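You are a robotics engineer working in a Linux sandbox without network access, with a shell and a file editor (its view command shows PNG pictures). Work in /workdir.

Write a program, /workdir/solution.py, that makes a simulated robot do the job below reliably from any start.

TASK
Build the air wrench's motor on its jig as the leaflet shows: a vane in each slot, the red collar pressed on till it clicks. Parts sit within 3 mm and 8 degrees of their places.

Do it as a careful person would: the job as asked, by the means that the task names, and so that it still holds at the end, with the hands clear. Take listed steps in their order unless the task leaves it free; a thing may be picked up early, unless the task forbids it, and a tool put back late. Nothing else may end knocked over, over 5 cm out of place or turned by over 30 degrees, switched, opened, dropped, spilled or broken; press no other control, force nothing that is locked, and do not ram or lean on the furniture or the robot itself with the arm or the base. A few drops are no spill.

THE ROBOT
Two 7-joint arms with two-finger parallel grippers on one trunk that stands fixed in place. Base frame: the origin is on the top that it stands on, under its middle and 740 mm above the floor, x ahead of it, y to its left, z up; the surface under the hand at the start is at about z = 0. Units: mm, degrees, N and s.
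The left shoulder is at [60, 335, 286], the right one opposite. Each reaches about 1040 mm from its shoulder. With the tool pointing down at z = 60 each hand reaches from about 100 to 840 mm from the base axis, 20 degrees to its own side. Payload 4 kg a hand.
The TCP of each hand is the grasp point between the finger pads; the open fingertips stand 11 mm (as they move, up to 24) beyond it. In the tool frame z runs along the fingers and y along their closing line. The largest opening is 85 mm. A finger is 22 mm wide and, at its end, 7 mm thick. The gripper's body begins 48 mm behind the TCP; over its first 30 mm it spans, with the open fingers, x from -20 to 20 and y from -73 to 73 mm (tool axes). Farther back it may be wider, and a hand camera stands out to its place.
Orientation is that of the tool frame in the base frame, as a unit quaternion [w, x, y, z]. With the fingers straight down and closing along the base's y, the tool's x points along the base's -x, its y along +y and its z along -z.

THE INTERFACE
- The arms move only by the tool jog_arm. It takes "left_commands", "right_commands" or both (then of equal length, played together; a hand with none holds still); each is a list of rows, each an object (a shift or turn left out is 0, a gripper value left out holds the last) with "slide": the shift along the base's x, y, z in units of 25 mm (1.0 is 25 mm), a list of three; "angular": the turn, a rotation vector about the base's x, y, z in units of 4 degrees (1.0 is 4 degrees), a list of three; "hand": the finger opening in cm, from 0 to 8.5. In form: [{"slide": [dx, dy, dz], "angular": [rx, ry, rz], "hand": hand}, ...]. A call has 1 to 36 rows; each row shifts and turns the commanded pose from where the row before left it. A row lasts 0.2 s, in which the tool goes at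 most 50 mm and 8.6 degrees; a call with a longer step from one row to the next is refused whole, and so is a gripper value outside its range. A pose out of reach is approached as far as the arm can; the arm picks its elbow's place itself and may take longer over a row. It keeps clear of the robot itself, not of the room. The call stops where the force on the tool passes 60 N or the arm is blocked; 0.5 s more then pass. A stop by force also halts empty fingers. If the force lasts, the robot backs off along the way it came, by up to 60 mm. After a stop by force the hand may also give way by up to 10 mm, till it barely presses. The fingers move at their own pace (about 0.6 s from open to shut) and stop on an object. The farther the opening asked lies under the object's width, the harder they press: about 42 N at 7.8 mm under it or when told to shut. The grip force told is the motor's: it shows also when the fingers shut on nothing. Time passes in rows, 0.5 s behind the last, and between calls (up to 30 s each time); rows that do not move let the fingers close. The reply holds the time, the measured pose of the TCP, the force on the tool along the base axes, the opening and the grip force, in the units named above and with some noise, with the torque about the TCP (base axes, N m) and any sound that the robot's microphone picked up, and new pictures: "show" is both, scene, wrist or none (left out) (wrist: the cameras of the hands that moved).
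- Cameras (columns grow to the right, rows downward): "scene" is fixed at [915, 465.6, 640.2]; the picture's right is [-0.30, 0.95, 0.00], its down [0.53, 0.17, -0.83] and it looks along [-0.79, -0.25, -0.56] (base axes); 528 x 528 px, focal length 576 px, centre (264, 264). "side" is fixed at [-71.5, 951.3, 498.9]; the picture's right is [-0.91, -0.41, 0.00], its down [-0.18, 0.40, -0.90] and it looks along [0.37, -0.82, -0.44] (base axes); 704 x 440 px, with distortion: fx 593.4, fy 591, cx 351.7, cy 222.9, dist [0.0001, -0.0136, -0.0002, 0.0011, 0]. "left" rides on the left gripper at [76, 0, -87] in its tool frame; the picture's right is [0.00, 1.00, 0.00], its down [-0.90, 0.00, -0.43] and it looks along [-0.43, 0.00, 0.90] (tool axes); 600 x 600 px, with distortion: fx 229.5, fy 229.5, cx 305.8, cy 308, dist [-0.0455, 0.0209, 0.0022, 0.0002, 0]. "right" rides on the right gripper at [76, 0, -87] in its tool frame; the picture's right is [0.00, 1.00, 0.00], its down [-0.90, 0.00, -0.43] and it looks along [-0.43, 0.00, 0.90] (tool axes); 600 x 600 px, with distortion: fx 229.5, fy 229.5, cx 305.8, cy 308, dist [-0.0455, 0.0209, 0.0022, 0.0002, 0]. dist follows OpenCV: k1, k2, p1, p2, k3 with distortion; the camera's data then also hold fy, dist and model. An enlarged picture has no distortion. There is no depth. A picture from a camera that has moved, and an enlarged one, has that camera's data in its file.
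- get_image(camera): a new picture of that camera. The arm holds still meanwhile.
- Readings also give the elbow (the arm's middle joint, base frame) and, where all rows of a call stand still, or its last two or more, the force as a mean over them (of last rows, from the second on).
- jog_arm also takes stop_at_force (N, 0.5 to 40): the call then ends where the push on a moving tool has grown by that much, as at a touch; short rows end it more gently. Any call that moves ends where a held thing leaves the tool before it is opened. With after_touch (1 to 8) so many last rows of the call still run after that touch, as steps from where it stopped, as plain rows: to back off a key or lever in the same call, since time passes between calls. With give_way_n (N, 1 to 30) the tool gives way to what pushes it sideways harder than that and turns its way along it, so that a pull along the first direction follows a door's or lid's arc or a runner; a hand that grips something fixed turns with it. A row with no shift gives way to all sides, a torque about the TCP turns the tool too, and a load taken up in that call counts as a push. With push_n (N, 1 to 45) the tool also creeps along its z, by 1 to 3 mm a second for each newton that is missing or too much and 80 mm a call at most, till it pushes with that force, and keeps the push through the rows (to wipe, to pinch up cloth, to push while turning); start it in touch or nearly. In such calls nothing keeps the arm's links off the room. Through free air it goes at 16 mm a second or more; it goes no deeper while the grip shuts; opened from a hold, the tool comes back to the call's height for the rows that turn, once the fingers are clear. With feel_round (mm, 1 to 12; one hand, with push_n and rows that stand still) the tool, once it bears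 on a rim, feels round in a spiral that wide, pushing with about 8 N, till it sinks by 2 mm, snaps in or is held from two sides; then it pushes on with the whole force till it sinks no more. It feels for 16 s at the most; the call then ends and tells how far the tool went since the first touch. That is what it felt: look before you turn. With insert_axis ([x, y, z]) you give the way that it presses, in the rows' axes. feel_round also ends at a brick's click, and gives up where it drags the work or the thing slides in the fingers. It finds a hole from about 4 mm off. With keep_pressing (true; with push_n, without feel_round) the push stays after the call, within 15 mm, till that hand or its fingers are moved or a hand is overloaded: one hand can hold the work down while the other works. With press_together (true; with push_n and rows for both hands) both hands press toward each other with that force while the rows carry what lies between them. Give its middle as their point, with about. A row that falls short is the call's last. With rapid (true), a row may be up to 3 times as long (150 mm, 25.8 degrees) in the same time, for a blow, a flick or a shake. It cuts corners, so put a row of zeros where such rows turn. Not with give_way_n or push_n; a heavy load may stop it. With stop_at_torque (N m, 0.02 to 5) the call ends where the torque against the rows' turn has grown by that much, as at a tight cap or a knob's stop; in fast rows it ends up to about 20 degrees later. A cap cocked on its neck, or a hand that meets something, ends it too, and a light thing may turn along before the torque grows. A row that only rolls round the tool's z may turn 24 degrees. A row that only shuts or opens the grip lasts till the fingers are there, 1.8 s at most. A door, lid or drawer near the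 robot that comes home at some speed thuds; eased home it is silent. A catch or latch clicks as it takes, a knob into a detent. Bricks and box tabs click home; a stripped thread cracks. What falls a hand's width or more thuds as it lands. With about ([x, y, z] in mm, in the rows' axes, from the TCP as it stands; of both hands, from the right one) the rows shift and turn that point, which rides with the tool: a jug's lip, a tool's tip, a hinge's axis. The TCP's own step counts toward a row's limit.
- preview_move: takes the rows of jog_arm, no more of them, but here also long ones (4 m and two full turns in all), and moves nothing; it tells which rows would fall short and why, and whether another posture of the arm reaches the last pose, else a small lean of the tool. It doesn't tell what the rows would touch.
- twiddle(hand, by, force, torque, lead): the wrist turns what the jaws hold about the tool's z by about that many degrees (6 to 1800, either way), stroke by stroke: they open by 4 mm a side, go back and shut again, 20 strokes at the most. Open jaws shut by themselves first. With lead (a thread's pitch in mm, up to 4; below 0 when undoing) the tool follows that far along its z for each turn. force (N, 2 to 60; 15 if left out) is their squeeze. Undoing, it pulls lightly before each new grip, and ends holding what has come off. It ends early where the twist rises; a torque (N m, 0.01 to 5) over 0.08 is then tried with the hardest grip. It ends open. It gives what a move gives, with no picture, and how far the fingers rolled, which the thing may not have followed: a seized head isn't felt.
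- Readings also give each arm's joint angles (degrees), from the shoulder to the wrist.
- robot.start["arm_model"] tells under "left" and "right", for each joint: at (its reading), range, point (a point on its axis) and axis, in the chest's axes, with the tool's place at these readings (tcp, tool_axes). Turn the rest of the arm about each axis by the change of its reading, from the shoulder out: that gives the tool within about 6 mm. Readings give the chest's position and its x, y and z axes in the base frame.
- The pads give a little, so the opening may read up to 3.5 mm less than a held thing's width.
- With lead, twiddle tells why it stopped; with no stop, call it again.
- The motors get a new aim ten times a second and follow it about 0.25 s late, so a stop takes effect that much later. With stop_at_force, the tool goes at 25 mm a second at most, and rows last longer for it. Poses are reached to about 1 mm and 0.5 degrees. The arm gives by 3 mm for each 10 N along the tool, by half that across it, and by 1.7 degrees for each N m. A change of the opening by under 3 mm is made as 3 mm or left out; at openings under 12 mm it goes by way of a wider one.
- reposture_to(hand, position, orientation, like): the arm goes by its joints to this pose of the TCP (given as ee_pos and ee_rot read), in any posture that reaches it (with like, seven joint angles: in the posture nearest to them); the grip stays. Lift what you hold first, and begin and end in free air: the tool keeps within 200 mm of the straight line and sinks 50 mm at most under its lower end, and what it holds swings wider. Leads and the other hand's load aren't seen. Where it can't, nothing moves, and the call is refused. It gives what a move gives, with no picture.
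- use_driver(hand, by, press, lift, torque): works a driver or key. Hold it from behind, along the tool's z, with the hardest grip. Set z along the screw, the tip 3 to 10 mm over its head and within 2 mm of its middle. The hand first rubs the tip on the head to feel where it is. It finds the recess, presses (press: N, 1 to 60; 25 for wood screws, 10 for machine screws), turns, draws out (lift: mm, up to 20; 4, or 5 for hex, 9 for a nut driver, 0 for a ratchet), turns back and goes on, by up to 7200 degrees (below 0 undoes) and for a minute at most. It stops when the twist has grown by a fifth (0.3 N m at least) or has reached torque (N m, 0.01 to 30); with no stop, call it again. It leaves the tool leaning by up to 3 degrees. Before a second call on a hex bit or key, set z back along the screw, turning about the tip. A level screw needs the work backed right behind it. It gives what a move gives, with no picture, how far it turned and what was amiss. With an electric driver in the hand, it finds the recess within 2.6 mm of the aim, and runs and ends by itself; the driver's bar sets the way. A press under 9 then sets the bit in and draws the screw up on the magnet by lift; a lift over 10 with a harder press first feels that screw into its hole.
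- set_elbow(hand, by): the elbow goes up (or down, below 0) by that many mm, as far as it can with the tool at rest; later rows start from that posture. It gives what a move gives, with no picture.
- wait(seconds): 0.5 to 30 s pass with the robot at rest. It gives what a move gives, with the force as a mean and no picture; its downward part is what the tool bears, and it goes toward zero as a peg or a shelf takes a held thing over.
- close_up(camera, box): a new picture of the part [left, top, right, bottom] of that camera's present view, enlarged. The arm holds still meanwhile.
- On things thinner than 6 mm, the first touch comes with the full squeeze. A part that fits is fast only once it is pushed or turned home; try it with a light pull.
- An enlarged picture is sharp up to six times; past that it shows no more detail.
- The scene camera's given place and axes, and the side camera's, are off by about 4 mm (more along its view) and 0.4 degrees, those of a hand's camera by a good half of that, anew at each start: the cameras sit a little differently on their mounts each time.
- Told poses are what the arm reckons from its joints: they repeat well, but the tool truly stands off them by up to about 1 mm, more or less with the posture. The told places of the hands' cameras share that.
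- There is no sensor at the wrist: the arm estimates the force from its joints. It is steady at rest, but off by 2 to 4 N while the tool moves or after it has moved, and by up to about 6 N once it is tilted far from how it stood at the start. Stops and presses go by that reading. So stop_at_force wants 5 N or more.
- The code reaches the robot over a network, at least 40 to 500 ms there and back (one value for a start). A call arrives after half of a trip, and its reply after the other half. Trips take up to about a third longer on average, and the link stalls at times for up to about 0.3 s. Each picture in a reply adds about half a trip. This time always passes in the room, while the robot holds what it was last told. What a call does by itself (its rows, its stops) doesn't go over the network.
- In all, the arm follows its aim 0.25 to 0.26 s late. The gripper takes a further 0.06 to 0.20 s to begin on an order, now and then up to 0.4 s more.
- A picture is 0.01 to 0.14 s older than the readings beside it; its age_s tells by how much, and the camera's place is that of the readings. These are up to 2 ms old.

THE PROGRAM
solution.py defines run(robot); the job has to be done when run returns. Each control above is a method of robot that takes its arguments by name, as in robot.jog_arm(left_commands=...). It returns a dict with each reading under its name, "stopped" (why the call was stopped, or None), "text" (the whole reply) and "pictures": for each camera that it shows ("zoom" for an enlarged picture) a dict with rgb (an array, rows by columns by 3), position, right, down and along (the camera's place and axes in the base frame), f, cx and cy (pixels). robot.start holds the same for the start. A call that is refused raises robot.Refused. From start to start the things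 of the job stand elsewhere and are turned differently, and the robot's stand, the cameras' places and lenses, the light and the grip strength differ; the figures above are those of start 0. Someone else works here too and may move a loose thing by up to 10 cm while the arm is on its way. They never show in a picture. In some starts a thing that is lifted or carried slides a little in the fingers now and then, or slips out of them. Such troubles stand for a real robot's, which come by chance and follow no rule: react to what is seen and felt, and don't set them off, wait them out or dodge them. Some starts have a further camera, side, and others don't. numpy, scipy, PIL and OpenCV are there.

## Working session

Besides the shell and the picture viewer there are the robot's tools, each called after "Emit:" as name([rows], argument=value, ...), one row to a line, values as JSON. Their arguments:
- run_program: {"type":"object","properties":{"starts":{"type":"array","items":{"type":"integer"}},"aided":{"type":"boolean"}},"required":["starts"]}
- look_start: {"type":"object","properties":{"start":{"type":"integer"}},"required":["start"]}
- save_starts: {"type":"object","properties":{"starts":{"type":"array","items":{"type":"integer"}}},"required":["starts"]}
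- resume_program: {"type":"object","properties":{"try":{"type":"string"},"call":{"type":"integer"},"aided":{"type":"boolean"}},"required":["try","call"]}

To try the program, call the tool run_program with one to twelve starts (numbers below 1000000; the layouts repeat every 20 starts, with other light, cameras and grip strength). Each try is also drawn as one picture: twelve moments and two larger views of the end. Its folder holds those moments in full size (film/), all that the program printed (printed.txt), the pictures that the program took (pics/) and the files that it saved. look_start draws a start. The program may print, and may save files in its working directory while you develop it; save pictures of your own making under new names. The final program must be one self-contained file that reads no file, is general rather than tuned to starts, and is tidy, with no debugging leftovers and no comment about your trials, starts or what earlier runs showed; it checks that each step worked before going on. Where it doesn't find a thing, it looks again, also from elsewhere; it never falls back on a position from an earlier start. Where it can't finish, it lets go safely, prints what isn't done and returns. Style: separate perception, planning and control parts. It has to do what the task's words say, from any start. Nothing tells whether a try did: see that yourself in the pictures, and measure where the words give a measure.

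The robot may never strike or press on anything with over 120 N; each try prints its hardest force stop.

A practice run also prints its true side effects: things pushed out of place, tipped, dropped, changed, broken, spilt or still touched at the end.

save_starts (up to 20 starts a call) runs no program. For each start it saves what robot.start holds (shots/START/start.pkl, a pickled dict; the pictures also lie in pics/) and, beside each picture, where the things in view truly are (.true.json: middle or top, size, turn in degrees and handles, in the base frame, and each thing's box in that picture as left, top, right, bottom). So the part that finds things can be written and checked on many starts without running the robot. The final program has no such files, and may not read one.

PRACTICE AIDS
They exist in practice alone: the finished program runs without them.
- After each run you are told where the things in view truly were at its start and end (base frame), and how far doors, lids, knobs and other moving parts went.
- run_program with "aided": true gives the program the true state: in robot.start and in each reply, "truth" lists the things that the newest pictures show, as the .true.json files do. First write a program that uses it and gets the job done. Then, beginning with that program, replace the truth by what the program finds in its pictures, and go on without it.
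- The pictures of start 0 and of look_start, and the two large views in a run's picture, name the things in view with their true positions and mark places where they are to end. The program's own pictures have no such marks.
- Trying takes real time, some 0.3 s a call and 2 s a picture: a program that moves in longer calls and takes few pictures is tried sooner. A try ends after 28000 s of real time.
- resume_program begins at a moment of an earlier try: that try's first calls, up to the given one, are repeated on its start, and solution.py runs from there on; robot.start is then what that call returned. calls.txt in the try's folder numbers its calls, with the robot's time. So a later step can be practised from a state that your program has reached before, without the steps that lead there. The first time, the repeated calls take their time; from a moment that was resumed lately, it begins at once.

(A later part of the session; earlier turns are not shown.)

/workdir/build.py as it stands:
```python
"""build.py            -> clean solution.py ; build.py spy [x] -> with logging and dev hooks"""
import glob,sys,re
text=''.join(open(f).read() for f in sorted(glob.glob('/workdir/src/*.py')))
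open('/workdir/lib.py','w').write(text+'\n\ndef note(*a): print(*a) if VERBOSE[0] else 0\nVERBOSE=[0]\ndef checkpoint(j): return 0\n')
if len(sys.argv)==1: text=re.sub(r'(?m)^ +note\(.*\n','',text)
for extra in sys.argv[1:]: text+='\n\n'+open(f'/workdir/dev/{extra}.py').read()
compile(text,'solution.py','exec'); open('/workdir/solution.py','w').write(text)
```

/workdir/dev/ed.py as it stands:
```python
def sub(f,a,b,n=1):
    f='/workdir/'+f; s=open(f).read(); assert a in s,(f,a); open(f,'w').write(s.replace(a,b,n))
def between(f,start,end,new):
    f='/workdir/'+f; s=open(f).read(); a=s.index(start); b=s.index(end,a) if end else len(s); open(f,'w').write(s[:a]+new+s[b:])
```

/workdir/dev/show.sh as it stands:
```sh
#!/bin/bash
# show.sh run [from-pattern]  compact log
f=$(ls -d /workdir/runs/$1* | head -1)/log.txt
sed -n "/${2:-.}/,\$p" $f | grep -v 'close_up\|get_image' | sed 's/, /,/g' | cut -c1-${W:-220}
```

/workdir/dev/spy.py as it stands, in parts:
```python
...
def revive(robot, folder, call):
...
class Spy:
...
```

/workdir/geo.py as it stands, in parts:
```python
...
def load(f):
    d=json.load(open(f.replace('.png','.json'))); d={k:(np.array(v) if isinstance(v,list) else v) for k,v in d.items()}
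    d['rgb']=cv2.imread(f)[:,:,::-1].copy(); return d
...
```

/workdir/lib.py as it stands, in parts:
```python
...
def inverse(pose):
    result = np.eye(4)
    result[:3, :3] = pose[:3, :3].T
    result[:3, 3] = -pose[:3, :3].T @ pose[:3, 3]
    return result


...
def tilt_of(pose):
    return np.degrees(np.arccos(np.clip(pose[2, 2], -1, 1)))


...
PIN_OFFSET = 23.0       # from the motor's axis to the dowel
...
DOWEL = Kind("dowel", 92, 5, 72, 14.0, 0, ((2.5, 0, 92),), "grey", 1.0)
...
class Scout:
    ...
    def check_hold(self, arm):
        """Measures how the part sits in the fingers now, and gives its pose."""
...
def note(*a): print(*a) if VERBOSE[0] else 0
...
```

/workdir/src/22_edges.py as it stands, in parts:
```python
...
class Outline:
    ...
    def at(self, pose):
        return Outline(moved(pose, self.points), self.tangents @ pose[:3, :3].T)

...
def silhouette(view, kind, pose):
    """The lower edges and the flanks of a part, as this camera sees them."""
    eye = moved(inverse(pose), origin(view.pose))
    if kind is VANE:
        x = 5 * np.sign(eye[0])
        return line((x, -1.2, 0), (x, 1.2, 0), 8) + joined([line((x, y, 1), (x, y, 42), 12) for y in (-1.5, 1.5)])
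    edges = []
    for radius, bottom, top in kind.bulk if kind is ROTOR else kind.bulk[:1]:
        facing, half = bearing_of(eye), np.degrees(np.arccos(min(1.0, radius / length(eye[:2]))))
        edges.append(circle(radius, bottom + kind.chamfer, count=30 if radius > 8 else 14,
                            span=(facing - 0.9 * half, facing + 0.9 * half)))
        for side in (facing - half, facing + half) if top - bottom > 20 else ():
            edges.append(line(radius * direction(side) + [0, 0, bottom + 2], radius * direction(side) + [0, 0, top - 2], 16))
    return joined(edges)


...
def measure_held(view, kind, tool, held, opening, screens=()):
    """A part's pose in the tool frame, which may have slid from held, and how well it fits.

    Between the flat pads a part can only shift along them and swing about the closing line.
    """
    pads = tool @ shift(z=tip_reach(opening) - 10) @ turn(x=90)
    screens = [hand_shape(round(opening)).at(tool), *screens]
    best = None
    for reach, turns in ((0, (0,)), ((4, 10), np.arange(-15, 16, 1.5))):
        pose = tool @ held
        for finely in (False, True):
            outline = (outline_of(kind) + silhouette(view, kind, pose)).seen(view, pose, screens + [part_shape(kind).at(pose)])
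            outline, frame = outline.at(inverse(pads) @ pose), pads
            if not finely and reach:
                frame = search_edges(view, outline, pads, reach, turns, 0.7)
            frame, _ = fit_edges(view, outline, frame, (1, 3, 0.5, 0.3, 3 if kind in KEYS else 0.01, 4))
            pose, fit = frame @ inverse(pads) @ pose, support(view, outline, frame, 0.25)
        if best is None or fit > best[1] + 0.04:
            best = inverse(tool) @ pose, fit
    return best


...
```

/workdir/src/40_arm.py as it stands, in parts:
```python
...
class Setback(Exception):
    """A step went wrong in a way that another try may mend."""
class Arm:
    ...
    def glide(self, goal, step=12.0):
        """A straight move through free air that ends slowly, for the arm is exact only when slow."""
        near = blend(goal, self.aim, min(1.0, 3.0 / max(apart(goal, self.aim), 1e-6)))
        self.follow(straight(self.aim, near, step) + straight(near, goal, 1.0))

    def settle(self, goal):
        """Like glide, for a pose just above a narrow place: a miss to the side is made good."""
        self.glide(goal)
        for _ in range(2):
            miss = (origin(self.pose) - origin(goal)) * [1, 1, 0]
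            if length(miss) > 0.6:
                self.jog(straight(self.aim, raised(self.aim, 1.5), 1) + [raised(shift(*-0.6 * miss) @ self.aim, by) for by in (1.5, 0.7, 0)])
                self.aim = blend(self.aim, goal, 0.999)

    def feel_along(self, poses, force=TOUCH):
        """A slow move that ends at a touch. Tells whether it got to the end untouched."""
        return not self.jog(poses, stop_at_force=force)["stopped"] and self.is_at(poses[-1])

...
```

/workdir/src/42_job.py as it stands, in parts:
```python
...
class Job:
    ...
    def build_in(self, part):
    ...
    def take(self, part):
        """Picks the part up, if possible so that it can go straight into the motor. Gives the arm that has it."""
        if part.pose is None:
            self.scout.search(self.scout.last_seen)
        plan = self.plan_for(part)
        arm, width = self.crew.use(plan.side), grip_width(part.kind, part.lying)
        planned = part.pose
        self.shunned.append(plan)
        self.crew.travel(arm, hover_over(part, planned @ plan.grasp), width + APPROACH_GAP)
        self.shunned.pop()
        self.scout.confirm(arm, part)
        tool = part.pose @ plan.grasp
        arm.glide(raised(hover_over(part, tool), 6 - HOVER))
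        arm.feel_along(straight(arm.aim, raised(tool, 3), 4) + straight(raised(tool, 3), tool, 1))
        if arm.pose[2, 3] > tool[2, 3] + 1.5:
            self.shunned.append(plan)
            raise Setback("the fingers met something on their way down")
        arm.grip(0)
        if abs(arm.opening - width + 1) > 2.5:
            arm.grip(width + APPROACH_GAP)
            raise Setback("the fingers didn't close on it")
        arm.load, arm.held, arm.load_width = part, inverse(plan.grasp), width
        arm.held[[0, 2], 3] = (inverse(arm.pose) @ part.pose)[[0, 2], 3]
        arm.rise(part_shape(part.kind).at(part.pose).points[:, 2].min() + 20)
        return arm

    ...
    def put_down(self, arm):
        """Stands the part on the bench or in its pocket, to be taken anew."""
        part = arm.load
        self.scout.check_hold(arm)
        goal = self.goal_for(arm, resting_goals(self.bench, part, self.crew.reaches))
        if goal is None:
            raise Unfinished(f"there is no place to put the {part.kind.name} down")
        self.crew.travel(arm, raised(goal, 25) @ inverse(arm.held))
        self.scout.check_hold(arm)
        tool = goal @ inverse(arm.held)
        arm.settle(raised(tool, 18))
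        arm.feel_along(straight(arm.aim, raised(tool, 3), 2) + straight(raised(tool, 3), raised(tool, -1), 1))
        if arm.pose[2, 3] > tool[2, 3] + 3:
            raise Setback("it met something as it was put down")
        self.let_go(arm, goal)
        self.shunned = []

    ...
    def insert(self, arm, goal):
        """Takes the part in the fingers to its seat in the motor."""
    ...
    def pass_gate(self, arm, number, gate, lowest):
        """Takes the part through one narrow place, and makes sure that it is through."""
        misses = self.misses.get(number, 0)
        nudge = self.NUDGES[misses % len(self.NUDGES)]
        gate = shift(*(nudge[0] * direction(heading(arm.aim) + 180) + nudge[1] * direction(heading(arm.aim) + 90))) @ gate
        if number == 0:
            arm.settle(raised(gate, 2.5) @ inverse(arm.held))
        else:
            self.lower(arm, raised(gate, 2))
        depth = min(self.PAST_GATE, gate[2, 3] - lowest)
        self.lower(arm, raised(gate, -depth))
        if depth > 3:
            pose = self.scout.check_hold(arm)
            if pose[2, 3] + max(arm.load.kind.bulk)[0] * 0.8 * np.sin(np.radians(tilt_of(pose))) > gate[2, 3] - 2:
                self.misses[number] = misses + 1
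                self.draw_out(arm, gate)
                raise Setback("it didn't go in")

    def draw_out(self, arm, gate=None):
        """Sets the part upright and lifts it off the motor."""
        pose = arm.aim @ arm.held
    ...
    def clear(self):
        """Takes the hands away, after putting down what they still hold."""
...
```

View /workdir/v/a.png

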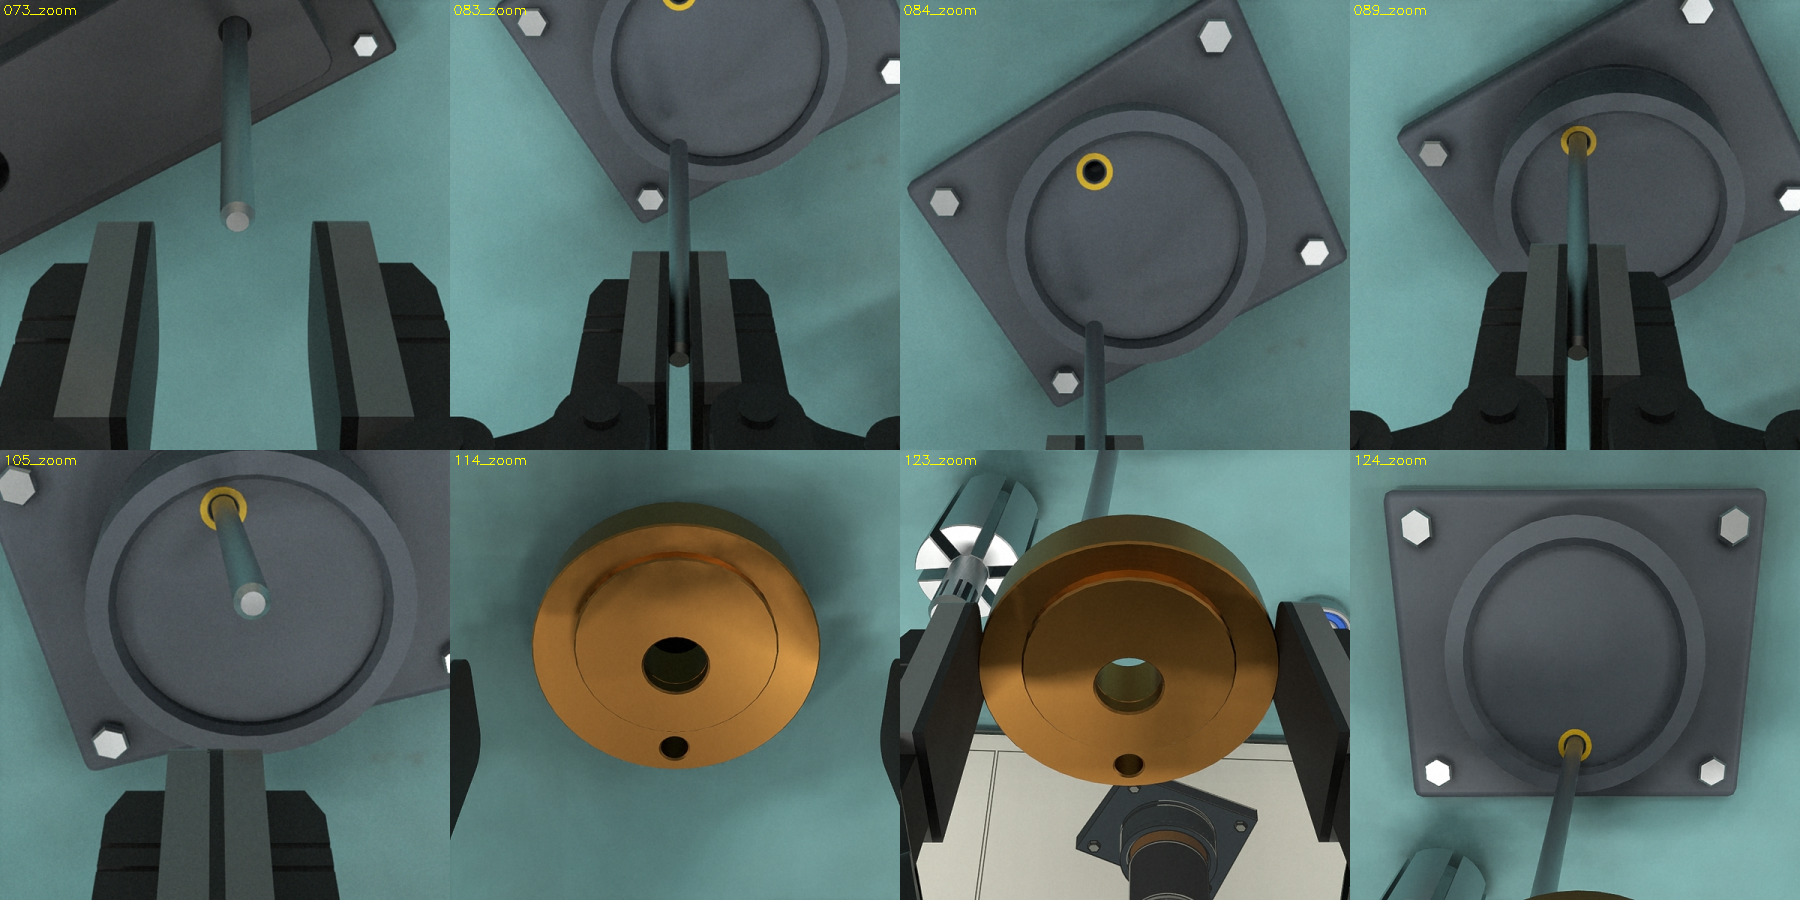

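```bash
cd /workdir && python3 - <<'EOF'
import sys; sys.path.insert(0,'/workdir/dev')
from ed import *
between('src/40_arm.py','    def settle(','    def feel_along(','')
sub('src/42_job.py','arm.settle(','arm.glide(',9)
sub('src/42_job.py','''        if depth > 3:
            pose = self.scout.check_hold(arm)
            if pose[2, 3] + max(arm.load.kind.bulk)[0] * 0.8 * np.sin(np.radians(tilt_of(pose))) > gate[2, 3] - 2:
                self.misses[number] = misses + 1
                self.draw_out(arm, gate)
                raise Setback("it didn't go in")

    def draw_out(self, arm, gate=None):
''','''        # A wide part that is held up at one side swings in the fingers before anything is felt.
        pose = self.scout.check_hold(arm) if arm.load.kind.period == 360 else arm.pose @ arm.held
        if depth > 3 and pose[2, 3] + PIN_OFFSET * np.sin(np.radians(tilt_of(pose))) * (arm.load.kind.period == 360) > gate[2, 3] - 2:
            self.misses[number] = misses + 1
            self.draw_out(arm)
            raise Setback("it didn't go in")

    def draw_out(self, arm):
''')
sub('src/22_edges.py','''        if best is None or fit > best[1] + 0.04:
            best = inverse(tool) @ pose, fit
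''','''        if best is None or fit > best[1] + 0.1:
            best = inverse(tool) @ pose, fit
        if best[1] > 0.85:
            break
''')
sub('src/22_edges.py','''[0, 0, top - 2], 16))''','''[0, 0, top - 2],
                              6 if kind is DOWEL else 14))''')
EOF
cat > dev/resume.py <<'EOF'
def run(robot):
    folder, call = open("/workdir/dev/at.txt").read().split()
    job = revive(Spy(robot), folder, int(call))
    job.scout.survey = lambda: None
    todo = [p for p in job.bench.parts if not p.built]
    try:
        for part in todo[:STOP_AFTER]: job.build_in(part)
        if STOP_AFTER >= len(todo): job.clear()
    except (Unfinished, Setback) as reason: print("Stopped", reason)
EOF
cat > res.sh <<'EOF'
#!/bin/bash
# res.sh RUN CALL [parts]
cd /workdir; sed -e "s/folder, call = .*/folder, call = '$1', $2/" -e "s/STOP_AFTER/${3:-99}/g" dev/resume.py > dev/r_.py; python3 build.py spy r_
EOF
chmod +x res.sh; ./res.sh 018 57 4
```

```text
(no output)
```

Emit:
resume_program(try="018_start3", call=57, aided=true)

```text
start 3: the program ran to its end; ended at 319 s after 182 calls; force stops 0; side effects: vm cylinder is still touched; picture: runs/019_start3/film.png
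truly, at the start (base frame, mm): long dowel middle [315.0, 160.0, 54.0], turned -90.0 degrees; bronze end plate middle [369.0, 336.0, 8.0], turned 65.0 degrees; slotted rotor middle [323.0, -38.0, 40.0], turned 93.0 degrees; motor cylinder middle [216.0, 354.0, 24.0], turned 130.0 degrees; fibre vane middle [200.0, -110.0, 30.0], turned -90.0 degrees; fibre vane middle [200.0, -140.0, 30.0], turned -90.0 degrees; fibre vane middle [200.0, -170.0, 30.0], turned -90.0 degrees; fibre vane middle [200.0, -200.0, 30.0], turned -90.0 degrees; fibre vane middle [200.0, -230.0, 30.0], turned -90.0 degrees; alloy end plate middle [325.0, -339.0, 6.0], turned -102.0 degrees; rotor bearing middle [379.0, 89.0, 4.0], turned -138.0 degrees; snap collar middle [34.0, -212.0, 5.0], turned -56.0 degrees; leaflet middle [533.0, -1.0, 133.0], turned -92.0 degrees; tool oil tin middle [607.0, -550.0, 55.0], turned -76.0 degrees
truly, at the end (base frame, mm): long dowel middle [268.0, 11.0, 60.0], turned -89.0 degrees; bronze end plate middle [245.0, 10.0, 38.0], turned -90.0 degrees; slotted rotor middle [245.0, 11.0, 73.0], turned 91.0 degrees; motor cylinder middle [216.0, 355.0, 43.0], turned 130.0 degrees; fibre vane middle [200.0, -110.0, 30.0], turned -90.0 degrees; fibre vane middle [200.0, -140.0, 30.0], turned -90.0 degrees; fibre vane middle [200.0, -170.0, 30.0], turned -90.0 degrees; fibre vane middle [200.0, -200.0, 30.0], turned -90.0 degrees; fibre vane middle [200.0, -230.0, 30.0], turned -90.0 degrees; alloy end plate middle [325.0, -339.0, 6.0], turned -102.0 degrees; rotor bearing middle [379.0, 89.0, 4.0], turned -138.0 degrees; snap collar middle [34.0, -212.0, 5.0], turned -56.0 degrees
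bronze end plate: it didn't go in
bronze end plate: it didn't go in
cylinder: the right arm didn't get through: out of reach
cylinder: the right arm has no way there
cylinder: the right arm has no way there
cylinder: the right arm has no way there
cylinder: the right arm has no way there
cylinder: the right arm has no way there
cylinder: the right arm has no way there
cylinder: the right arm has no way there
cylinder: the right arm has no way there
Stopped the cylinder won't go in
```

```bash
cd /workdir; W=190 dev/show.sh 019 | sed 's/ w [0-9.]* q / q/' | head -190
```

```text
== dowel 0.0 @57 cpu 0 []
plan right 0.0 lean 0 goal [267.44  10.62  14.  ]
  #59 t75.5 r n16  1.9 [314.0,161.9,138.2] F [1.8,-1.7,0.8] q[85,46,43,79,-32,67,-69]  
  #60 t76.8 set_elbow 20.56 [314.2,161.6,138.4] q [79,44,30,78,-22,64,-76] 
confirm [314.58 160.61   8.  ] -269.72 was [314.97 161.53   8.  ] -269.72 fit 1.0 colours 1.0
  #62 t78.5 r n4   [314.1,161.3,130.3] F [-0.1,-1.5,-2.0] q[79,44,30,79,-22,62,-76]  
  #63 t81.0 r n9 {'stop_at_force': 7.0}  [314.1,160.8,104.2] F [1.7,-2.5,-0.5] q[78,46,28,81,-24,59,-75]  
  #64 t82.2 r n1  0.0 [314.1,160.9,104.4] F [1.7,-2.5,-0.3] q[78,46,28,81,-24,59,-75]  
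  #65 t83.6 r n4   [314.6,161.1,124.8] F [2.1,-0.7,0.0] q[78,44,29,80,-23,62,-75]  
  #67 t86.5 r n9   [232.1,30.3,224.2] F [0.8,-1.3,0.1] q[90,19,34,103,-12,62,-82]  
  #68 t88.5 r n3   [232.0,31.7,139.5] F [1.8,-1.8,-0.1] q[86,26,30,110,-18,48,-77]  
hold [-0.63  0.06 98.29] moved [-1.38  0.06  1.89] [-0.34 -0.56  0.  ] fit 0.8 at [231.23  32.01  41.21] 0.76
mark jig [-0.26 -0.02  0.  ] 0.04 fit 1.0
  #71 t90.8 r n5   [266.6,10.5,139.2] F [1.7,-0.1,-0.5] q[81,26,30,111,-17,47,-72]  
  #72 t92.2 r n4   [266.9,10.8,130.5] F [2.0,-1.0,0.8] q[81,27,30,112,-17,46,-72]  
  #73 t94.0 r n6 {'stop_at_force': 7.0}  [266.7,10.9,124.1] F [1.9,-1.3,0.7] q[81,28,30,112,-18,44,-71]  
  #74 t96.0 r n7 {'stop_at_force': 14}  [267.0,11.5,117.2] F [-0.3,-2.2,10.7] q[80,28,29,113,-19,43,-70]  
lowered [267.85  11.78  18.91] [267.18  10.61  14.  ]
  #75 t98.0 r n1  1.4 [266.8,11.1,117.2] F [0.7,-1.2,1.6] q[80,28,29,113,-19,43,-70]  
  #76 t100.5 r n6   [266.3,10.7,152.1] F [2.1,-1.1,1.4] q[82,24,31,110,-16,49,-73]  
  #78 t102.0 r n1  0.0 [267.6,11.5,152.2] F [1.3,-0.5,-0.4] q[81,25,30,110,-16,49,-72]  
  #79 t102.8 r n1   [268.1,12.0,145.0] F [3.0,-0.8,0.5] q[81,26,30,110,-16,49,-72]  
  #80 t104.2 r n4   [267.8,11.8,138.8] F [-0.4,-0.1,0.3] q[80,26,30,110,-17,48,-72]  
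  #81 t106.1 r n10 {'stop_at_force': 7.0}  [268.2,12.7,136.7] F [1.1,-0.4,2.2] q[80,27,30,110,-17,47,-72] stopped in row 6 (right hand): TOUCH 
touch 6.26
  #82 t107.3 r n3   [267.7,11.4,136.3] F [1.0,-1.1,5.6] q[80,26,30,111,-17,47,-72]  
  #83 t108.5 r n3   [267.4,12.1,135.8] F [1.3,-1.6,8.7] q[80,26,29,111,-17,47,-72]  
  #84 t109.7 r n3   [267.7,12.3,134.6] F [-0.1,-1.6,12.1] q[80,26,29,111,-17,46,-71]  
  #85 t110.9 r n3   [267.5,11.9,132.5] F [-2.1,-3.2,11.6] q[80,27,29,111,-18,46,-71]  
  #86 t112.2 r n3   [266.9,10.9,130.3] F [-1.8,-2.0,10.4] q[80,27,29,112,-18,46,-71]  
  #87 t113.4 r n3   [267.4,11.9,129.5] F [-1.1,-1.0,14.8] q[80,27,29,112,-18,46,-71]  
  #88 t114.6 r n3   [267.8,12.3,129.4] F [-0.3,-1.0,22.3] q[80,27,29,112,-18,45,-71]  
  #89 t115.8 r n3   [268.1,12.2,129.5] F [-0.5,-1.1,26.4] q[80,27,29,112,-18,45,-71]  
  #90 t117.1 r n3   [268.1,12.3,129.5] F [0.0,-1.9,32.6] q[80,27,29,112,-18,45,-71]  
  #91 t118.3 r n3   [268.1,12.1,129.5] F [0.6,-1.8,36.6] q[80,27,29,112,-18,45,-70]  
  #92 t119.5 r n3   [268.3,12.1,129.4] F [0.6,-1.8,41.0] q[79,27,29,112,-18,44,-70]  
  #93 t120.7 r n3   [268.4,12.2,129.4] F [0.0,-2.9,47.1] q[79,26,29,112,-18,44,-70]  
  #94 t121.8 r n2   [268.3,12.0,129.4] F [0.4,-2.2,49.0] q[79,26,29,112,-18,44,-70]  
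  #95 t122.6 r n1   [268.3,12.0,129.4] F [0.3,-2.4,51.3] q[79,26,29,112,-18,44,-70]  
  #96 t126.0 r n14   [267.3,11.2,137.8] F [2.4,0.1,-0.4] q[80,26,29,111,-17,47,-71]  
pressed -1.04 False
  #97 t127.4 r n4   [267.3,11.4,152.3] F [0.6,-1.6,-1.2] q[80,25,30,110,-16,50,-72]  
seat [-1.55  1.45  2.55] [ 0.86 -0.94  0.  ] fit 1.0
== bronze end plate 0.0 @98 cpu 2 [('long dow',267.0,9.0,60.0,-89.0,2)]
plan left 6.9 lean 0 goal [244.44  10.58  30.  ]
  #100 t135.2 r n28   [148.5,-682.3,219.5] F [1.3,-0.8,1.3] q[-24,24,72,110,-25,64,-50]  
  #101 t136.8 set_elbow 23.13 [149.0,-682.4,219.5] q [-36,17,51,110,-15,60,-61] 
  #103 t143.2 l n23  7.2 [371.2,334.3,140.1] F [-0.2,-0.7,1.0] q[1,15,2,125,-1,40,26]  
  #104 t144.4 l n3   [370.8,335.3,45.0] F [-1.3,-0.1,-1.1] q[0,30,1,131,-2,19,27]  
confirm [369.39 336.61   0.  ] -205.43 was [367.76 336.92   0.  ] -204.58 fit 0.96 colours 1.0
  #106 t146.2 l n4   [372.9,334.4,38.1] F [-3.0,-2.7,-0.1] q[0,31,1,131,-1,18,28]  
  #107 t148.0 l n6 {'stop_at_force': 7.0}  [372.7,334.7,25.4] F [-0.5,0.6,-0.7] q[0,33,1,132,-1,15,28]  
  #108 t149.7 l n1  0.0 [372.9,334.7,25.4] F [-0.3,0.1,-0.9] q[0,33,1,132,-1,15,28]  
  #109 t151.2 l n4   [372.4,334.7,46.0] F [-0.7,0.7,-2.6] q[0,30,1,131,-1,19,28]  
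  #111 t156.9 l n25   [302.2,10.6,153.6] F [-1.3,-0.9,-2.0] q[25,29,-39,107,23,52,105]  
  #112 t157.8 l n1   [302.6,10.4,140.9] F [-1.0,0.1,-2.4] q[26,30,-38,108,24,50,104]  
hold [-3.72  0.05 26.06] moved [0.25 0.05 0.66] [-0.3   0.41 -0.49] fit 0.94 at [306.32  10.4  114.84] 0.45
mark jig [ 0.64 -0.52  0.  ] 0.1 fit 0.95
mark dowel [-1.24 -2.54  0.  ] 0.0 fit 1.0
  #116 t160.6 l n7   [239.6,8.2,141.2] F [-0.9,-0.4,-2.8] q[31,26,-40,115,24,46,96]  
  #117 t162.0 l n4   [239.7,8.5,134.7] F [-2.2,-0.3,-1.4] q[32,27,-39,115,24,45,95]  
  #118 t163.8 l n6 {'stop_at_force': 7.0}  [239.9,8.1,128.7] F [-0.8,0.1,-1.3] q[32,28,-39,116,25,44,94]  
hold [-3.6   0.26 26.32] moved [0.12 0.21 0.26] [-0.03  0.03 -0.1 ] fit 0.96 at [243.66   8.19 102.4 ] 0.1
  #120 t171.9 l n36 {'stop_at_force': 7.0}  [240.3,8.6,73.9] F [0.4,-0.8,-5.3] q[37,34,-33,119,32,35,88]  
  #121 t174.5 l n10 {'stop_at_force': 7.0}  [240.2,8.9,63.0] F [2.0,4.1,-2.2] q[38,35,-31,120,33,34,87]  
  #122 t176.2 l n5 {'stop_at_force': 7.0}  [240.7,9.2,58.3] F [2.2,3.2,2.8] q[39,35,-30,120,33,32,88]  
hold [-2.85  0.36 25.81] moved [ 0.75  0.1  -0.5 ] [ 0.28 -1.56  0.38] fit 0.92 at [243.71   9.4   32.5 ] 1.49
  #124 t177.8 l n4   [241.2,9.1,59.3] F [1.1,0.0,-3.4] q[37,36,-31,119,31,34,90]  
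  #125 t180.5 l n10   [240.5,8.0,148.9] F [-1.2,-0.8,-3.5] q[29,26,-41,113,22,48,98]  
SETBACK it didn't go in
  #126 t181.7 l n3   [240.4,8.1,148.4] F [-1.4,-0.5,-3.5] q[29,26,-41,113,22,48,98]  
== bronze end plate 0.0 @126 cpu 4 [('long dow',267.0,9.0,60.0,-89.0,2),('bronze e',243.0,8.0,131.0,-90.0,2)]
  #128 t183.2 l n4   [303.0,9.0,153.5] F [-1.6,1.4,-4.3] q[24,30,-40,106,23,53,105]  
  #129 t184.1 l n1   [302.6,9.0,140.8] F [-0.3,-0.6,-2.4] q[25,31,-39,107,24,51,104]  
hold [-3.78  0.35 26.17] moved [-0.93 -0.01  0.35] [-0.17  1.78 -0.34] fit 0.95 at [305.85   9.41 114.56] 1.84
mark jig [ 0.65 -0.34  0.  ] 0.11 fit 0.97
mark dowel [-1.55 -2.14  0.  ] 0.0 fit 1.0
  #133 t186.9 l n7   [238.4,7.6,141.4] F [-0.9,-2.0,-4.0] q[32,26,-40,115,24,46,94]  
  #134 t188.3 l n4   [238.6,8.0,134.5] F [0.1,0.1,-3.9] q[32,27,-39,115,25,45,94]  
  #135 t190.1 l n6 {'stop_at_force': 7.0}  [238.1,7.9,128.5] F [-0.3,-0.8,-2.6] q[33,28,-39,116,26,44,93]  
hold [-3.64  0.1  26.2 ] moved [ 0.14 -0.25  0.04] [-0.03  0.05  0.02] fit 0.98 at [242.05   7.88 102.34] 0.03
  #137 t198.2 l n36 {'stop_at_force': 7.0}  [241.5,8.3,74.2] F [-3.1,2.1,-2.7] q[37,34,-33,119,32,36,87]  
  #138 t200.8 l n10 {'stop_at_force': 7.0}  [241.5,8.8,62.6] F [-3.3,2.9,-2.8] q[38,35,-32,120,34,34,86]  
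  #139 t202.6 l n5 {'stop_at_force': 7.0}  [241.6,9.0,58.1] F [-4.2,3.0,0.7] q[39,36,-30,120,34,33,86] stopped in row 5 (left hand): TOUCH 
hold [-3.71  0.45 25.97] moved [-0.07  0.36 -0.23] [ 0.04 -0.07  0.16] fit 0.98 at [245.62   9.56  32.17] 0.44
  #141 t204.2 l n4   [241.7,9.3,59.8] F [-1.8,1.6,-2.7] q[38,35,-31,120,34,33,87]  
  #142 t206.9 l n10   [242.9,7.3,149.4] F [-0.5,-0.4,-1.9] q[30,26,-41,114,23,48,96]  
  #143 t207.7 l n1   [241.1,9.6,148.1] F [0.7,-1.3,-2.4] q[30,26,-41,114,23,47,96]  
SETBACK it didn't go in
  #144 t208.9 l n3   [241.1,9.5,148.1] F [0.7,-1.2,-2.6] q[30,26,-41,114,23,47,96]  
== bronze end plate 0.0 @144 cpu 4 [('long dow',268.0,9.0,60.0,-89.0,2),('bronze e',245.0,9.0,130.0,-90.0,0)]
  #146 t210.5 l n4   [302.6,10.2,153.5] F [-0.5,-0.5,-2.1] q[24,29,-40,108,24,51,104]  
  #147 t211.3 l n1   [301.3,9.7,140.3] F [-1.6,-2.4,-3.4] q[26,30,-39,109,26,49,102]  
hold [-3.85  0.45 26.35] moved [-0.14 -0.    0.37] [-0.08 -0.06 -0.3 ] fit 0.98 at [305.52  10.02 114.01] 0.22
mark jig [ 0.7  -0.31  0.  ] 0.12 fit 0.92
mark dowel [ 1.34 -3.22  0.  ] 0.0 fit 1.0
  #151 t213.9 l n6   [241.7,7.1,140.7] F [-2.1,-1.3,-1.6] q[31,27,-40,114,25,47,95]  
  #152 t215.4 l n4   [241.1,7.7,134.3] F [0.0,-0.5,-4.0] q[32,28,-40,115,25,46,94]  
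  #153 t217.2 l n6 {'stop_at_force': 7.0}  [241.6,7.6,127.9] F [-1.3,-1.3,-3.8] q[32,28,-39,116,26,44,93]  
hold [-3.59  0.18 25.91] moved [ 0.26 -0.27 -0.43] [0.06 0.09 0.2 ] fit 0.98 at [245.55   7.66 102.04] 0.13
  #155 t225.3 l n36 {'stop_at_force': 7.0}  [241.0,10.7,73.8] F [-1.3,-0.8,-2.8] q[37,34,-33,120,33,35,87]  
  #156 t228.1 l n11 {'stop_at_force': 7.0}  [241.3,11.1,60.1] F [-0.7,-0.4,-3.2] q[38,35,-32,120,35,33,85]  
  #157 t229.7 l n5 {'stop_at_force': 7.0}  [241.3,10.5,55.8] F [-2.9,-1.0,0.7] q[38,36,-31,120,36,32,85]  
hold [-3.58  0.31 26.21] moved [0.   0.13 0.29] [ 0.16 -1.68  0.29] fit 0.88 at [245.2   10.63  29.64] 1.71
lowered [245.2   10.63  29.64] [245.14  10.27  30.  ]
  #159 t231.4 l n1  6.7 [241.6,11.5,54.6] F [-1.7,1.4,0.7] q[38,36,-31,120,36,32,85]  
  #160 t234.1 l n10   [241.5,11.5,143.4] F [-1.0,1.6,0.0] q[30,26,-41,115,24,46,96]  
seat [-0.37  0.46  0.  ] [ 0.04  0.4  -0.2 ] fit 0.97
== rotor 30 @161 cpu 5 [('long dow',268.0,11.0,60.0,-89.0,1),('bronze e',245.0,10.0,38.0,-90.0,0)]
plan left 0.3 lean 0 goal [244.44  10.58  33.  ]
  #163 t240.8 l n23  2.6 [324.2,-35.9,143.5] F [-1.3,0.5,1.0] q[60,30,9,100,-6,51,-51]  
  #164 t241.6 l n1   [324.4,-36.1,117.8] F [-3.1,-0.7,0.0] q[60,32,9,102,-6,47,-51]  
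confirm [323.02 -37.79   0.  ] 32.83 was [323.33 -36.75   0.  ] 32.87 fit 1.0 colours 0.76
  #166 t243.4 l n4   [323.5,-36.7,109.2] F [-1.0,1.3,-1.1] q[60,33,9,102,-7,46,-51]  
  #167 t245.8 l n9 {'stop_at_force': 7.0}  [322.8,-36.9,85.6] F [0.1,-0.2,-0.5] q[60,35,9,103,-7,42,-51]  
  #168 t247.0 l n1  0.0 [322.8,-37.0,85.5] F [0.6,-2.0,0.1] q[60,35,8,104,-7,42,-50]  
  #169 t248.4 l n4   [323.2,-36.9,105.1] F [-0.6,0.1,-3.8] q[60,33,9,102,-6,45,-51]  
  #171 t251.2 l n9   [204.6,11.4,212.9] F [0.6,-1.1,-1.4] q[70,12,6,112,-2,56,-63]  
  #172 t252.0 l n1   [205.1,11.1,200.4] F [0.2,-1.1,-3.0] q[70,13,6,113,-2,54,-63]  
hold [-0.74  0.59 87.59] moved [-0.58  0.59  2.09] [-0.48  0.05  0.51] fit 0.9 at [204.01  10.68 112.81] 0.41
mark bronze end plate [0.76 0.12 0.  ] -0.1 fit 1.0
  #175 t254.2 l n5   [246.6,11.6,199.9] F [-1.5,-0.7,-3.5] q[66,16,7,110,-2,55,-58]  
  #176 t256.6 l n9   [246.0,11.3,135.1] F [-0.4,0.0,-3.1] q[65,22,6,116,-3,43,-57]  
  #177 t258.5 l n6 {'stop_at_force': 7.0}  [245.8,11.0,128.7] F [-3.0,-2.2,0.5] q[64,23,6,116,-4,42,-56]  
  #178 t260.3 l n6 {'stop_at_force': 7.0}  [246.1,11.2,120.5] F [-2.7,-2.0,-2.2] q[64,24,6,117,-4,40,-56]  
lowered [245.37  10.95  32.91] [245.2  10.7  33. ]
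  #179 t261.3 l n1  2.1 [246.2,11.2,120.7] F [-0.6,0.2,-0.3] q[64,24,6,117,-4,40,-56]  
  #180 t262.9 l n5   [246.7,10.8,152.9] F [-1.3,0.2,-0.6] q[64,20,6,114,-3,46,-57]  
seat [ 0.2   0.33 -0.17] [ 0.05 -0.11  0.88] fit 1.0
== cylinder 0.0 @181 cpu 7 [('long dow',268.0,11.0,60.0,-89.0,1),('bronze e',245.0,10.0,38.0,-90.0,0),('slotted ',245.0,11.0,73.0,91.0,0)]
plan right 5.0 lean 0 goal [244.44  10.58  42.  ]
  #183 t269.9 l n26   [153.9,683.4,219.8] F [-1.2,-0.2,0.7] q[-30,19,60,110,-19,62,-38]  
  #185 t278.7 r n36  7.2 [386.9,-171.8,176.8] F [1.7,-0.5,-0.2] q[26,17,1,113,-1,50,-59]  
  #186 t283.0 r n18  7.2 [217.6,350.4,154.5] F [0.3,-1.9,-1.5] q[75,67,-10,22,10,92,-53]  ['right hand out of reach,approached as far as the arm can: row 18 (row 18: the arm would me
  #187 t284.0 r n2   [217.8,350.3,154.7] F [1.2,-1.7,-1.6] q[75,66,-10,22,10,91,-53]  
SETBACK the right arm didn't get through: out of reach
== cylinder 0.0 @187 cpu 7 [('long dow',268.0,11.0,60.0,-89.0,1),('bronze e',245.0,10.0,38.0,-90.0,0),('slotted ',245.0,11.0,73.0,91.0,0)]
plan right 3.3 lean 0 goal [244.44  10.58  42.  ]
  #188 preview right hand would fall short: row 3,4 (row 3: the arm would meet the other arm; short by 3.0 mm and 7.0 degrees; another posture of the arm reaches the last pose)
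  #190 t288.0 r n13   [266.2,-68.4,290.1] F [1.2,-1.4,-1.8] q[45,5,-7,104,1,70,-52]  
  #191 t289.2 reposture_to  [266.1,-68.5,290.1] q [52,5,1,105,0,70,-50] 
  #193 t294.8 r n13  7.2 [216.3,353.0,142.5] F [0.1,-1.2,-0.3] q[85,69,45,24,-41,94,-72]  
  #194 t295.8 r n2   [214.8,354.6,77.8] F [1.6,-0.4,0.7] q[87,71,43,32,-41,85,-69]  
confirm [216.09 353.99   0.  ] -139.52 was [215.1  353.85   0.  ] -139.05 fit 0.94 colours 1.0
  #196 t298.3 r n4   [216.6,354.3,68.1] F [1.1,-2.3,-0.1] q[87,71,43,33,-41,84,-69]  
  #197 t300.9 r n9 {'stop_at_force': 7.0}  [216.3,354.5,44.3] F [0.3,-1.8,0.9] q[88,73,45,34,-43,82,-69]  
  #198 t302.6 r n1  0.0 [216.4,354.3,44.1] F [0.5,-1.6,1.1] q[88,73,45,34,-43,82,-69]  
  #199 t304.1 r n4   [216.3,354.9,63.4] F [0.2,-2.2,-5.7] q[87,72,45,33,-42,84,-69]  
  #200 preview right hand would fall short: row 4 (row 4: the arm would meet the other arm; short by 26.0 mm and 0.0 degrees; another posture of the arm reaches the last pose)
  #201 preview right hand would fall short: row 4 (row 4: the arm would meet the other arm; short by 26.0 mm and 0.0 degrees; another posture of the arm reaches the last pose)
  #202 preview right hand would fall short: row 4 (row 4: the arm would meet the other arm; short by 26.0 mm and 0.0 degrees; another posture of the arm reaches the last pose)
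  #203 preview right hand would fall short: row 4 (row 4: the arm would meet the other arm; short by 26.0 mm and 0.0 degrees; another posture of the arm reaches the last pose)
SETBACK the right arm has no way there
  #204 t305.9 r n3   [216.2,355.0,64.0] F [0.6,-2.0,-4.6] q[87,72,45,33,-42,84,-69]  
== cylinder 0.0 @204 cpu 8 [('long dow',268.0,11.0,60.0,-89.0,1),('bronze e',245.0,10.0,38.0,-90.0,0),('slotted ',245.0,11.0,73.0,91.0,0)]
  #205 preview right hand would fall short: row 4 (row 4: the arm would meet the other arm; short by 26.0 mm and 0.0 degrees; another posture of the arm reaches the last pose)
  #206 preview right hand would fall short: row 4 (row 4: the arm would meet the other arm; short by 26.0 mm and 0.0 degrees; another posture of the arm reaches the last pose)
  #207 preview right hand would fall short: row 4 (row 4: the arm would meet the other arm; short by 26.0 mm and 0.0 degrees; another posture of the arm reaches the last pose)
  #208 preview right hand would fall short: row 4 (row 4: the arm would meet the other arm; short by 26.0 mm and 0.0 degrees; another posture of the arm reaches the last pose)
SETBACK the right arm has no way there
  #209 t307.7 r n3   [216.2,355.0,63.9] F [0.7,-1.9,-4.7] q[87,72,45,33,-42,84,-69]  
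== cylinder 0.0 @209 cpu 8 [('long dow',268.0,11.0,60.0,-89.0,1),('bronze e',245.0,10.0,38.0,-90.0,0),('slotted ',245.0,11.0,73.0,91.0,0)]
  #210 preview right hand would fall short: row 4 (row 4: the arm would meet the other arm; short by 26.0 mm and 0.0 degrees; another posture of the arm reaches the last pose)
  #211 preview right hand would fall short: row 4 (row 4: the arm would meet the other arm; short by 26.0 mm and 0.0 degrees; another posture of the arm reaches the last pose)
  #212 preview right hand would fall short: row 4 (row 4: the arm would meet the other arm; short by 26.0 mm and 0.0 degrees; another posture of the arm reaches the last pose)
  #213 preview right hand would fall short: row 4 (row 4: the arm would meet the other arm; short by 26.0 mm and 0.0 degrees; another posture of the arm reaches the last pose)
SETBACK the right arm has no way there
  #214 t309.4 r n3   [216.2,355.0,63.9] F [0.7,-2.0,-4.8] q[87,72,45,33,-42,84,-69]  
== cylinder 0.0 @214 cpu 8 [('long dow',268.0,11.0,60.0,-89.0,1),('bronze e',245.0,10.0,38.0,-90.0,0),('slotted ',245.0,11.0,73.0,91.0,0)]
  #215 preview right hand would fall short: row 4 (row 4: the arm would meet the other arm; short by 26.0 mm and 0.0 degrees; another posture of the arm reaches the last pose)
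  #216 preview right hand would fall short: row 4 (row 4: the arm would meet the other arm; short by 26.0 mm and 0.0 degrees; another posture of the arm reaches the last pose)
  #217 preview right hand would fall short: row 4 (row 4: the arm would meet the other arm; short by 26.0 mm and 0.0 degrees; another posture of the arm reaches the last pose)
  #218 preview right hand would fall short: row 4 (row 4: the arm would meet the other arm; short by 26.0 mm and 0.0 degrees; another posture of the arm reaches the last pose)
SETBACK the right arm has no way there
  #219 t311.2 r n3   [216.2,355.0,63.9] F [0.6,-1.9,-4.7] q[87,72,45,33,-42,84,-69]  
== cylinder 0.0 @219 cpu 8 [('long dow',268.0,11.0,60.0,-89.0,1),('bronze e',245.0,10.0,38.0,-90.0,0),('slotted ',245.0,11.0,73.0,91.0,0)]
  #220 preview right hand would fall short: row 4 (row 4: the arm would meet the other arm; short by 26.0 mm and 0.0 degrees; another posture of the arm reaches the last pose)
  #221 preview right hand would fall short: row 4 (row 4: the arm would meet the other arm; short by 26.0 mm and 0.0 degrees; another posture of the arm reaches the last pose)
  #222 preview right hand would fall short: row 4 (row 4: the arm would meet the other arm; short by 26.0 mm and 0.0 degrees; another posture of the arm reaches the last pose)
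  #223 preview right hand would fall short: row 4 (row 4: the arm would meet the other arm; short by 26.0 mm and 0.0 degrees; another posture of the arm reaches the last pose)
SETBACK the right arm has no way there
  #224 t313.0 r n3   [216.2,355.0,63.9] F [0.6,-1.8,-4.7] q[87,72,45,33,-42,84,-69]  
== cylinder 0.0 @224 cpu 8 [('long dow',268.0,11.0,60.0,-89.0,1),('bronze e',245.0,10.0,38.0,-90.0,0),('slotted ',245.0,11.0,73.0,91.0,0)]
  #225 preview right hand would fall short: row 4 (row 4: the arm would meet the other arm; short by 26.0 mm and 0.0 degrees; another posture of the arm reaches the last pose)
  #226 preview right hand would fall short: row 4 (row 4: the arm would meet the other arm; short by 26.0 mm and 0.0 degrees; another posture of the arm reaches the last pose)
  #227 preview right hand would fall short: row 4 (row 4: the arm would meet the other arm; short by 26.0 mm and 0.0 degrees; another posture of the arm reaches the last pose)
  #228 preview right hand would fall short: row 4 (row 4: the arm would meet the other arm; short by 26.0 mm and 0.0 degrees; another posture of the arm reaches the last pose)
SETBACK the right arm has no way there
  #229 t314.9 r n3   [216.2,355.0,63.9] F [0.6,-1.9,-4.7] q[87,72,45,33,-42,84,-69]  
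== cylinder 0.0 @229 cpu 9 [('long dow',268.0,11.0,60.0,-89.0,1),('bronze e',245.0,10.0,38.0,-90.0,0),('slotted ',245.0,11.0,73.0,91.0,0)]
```

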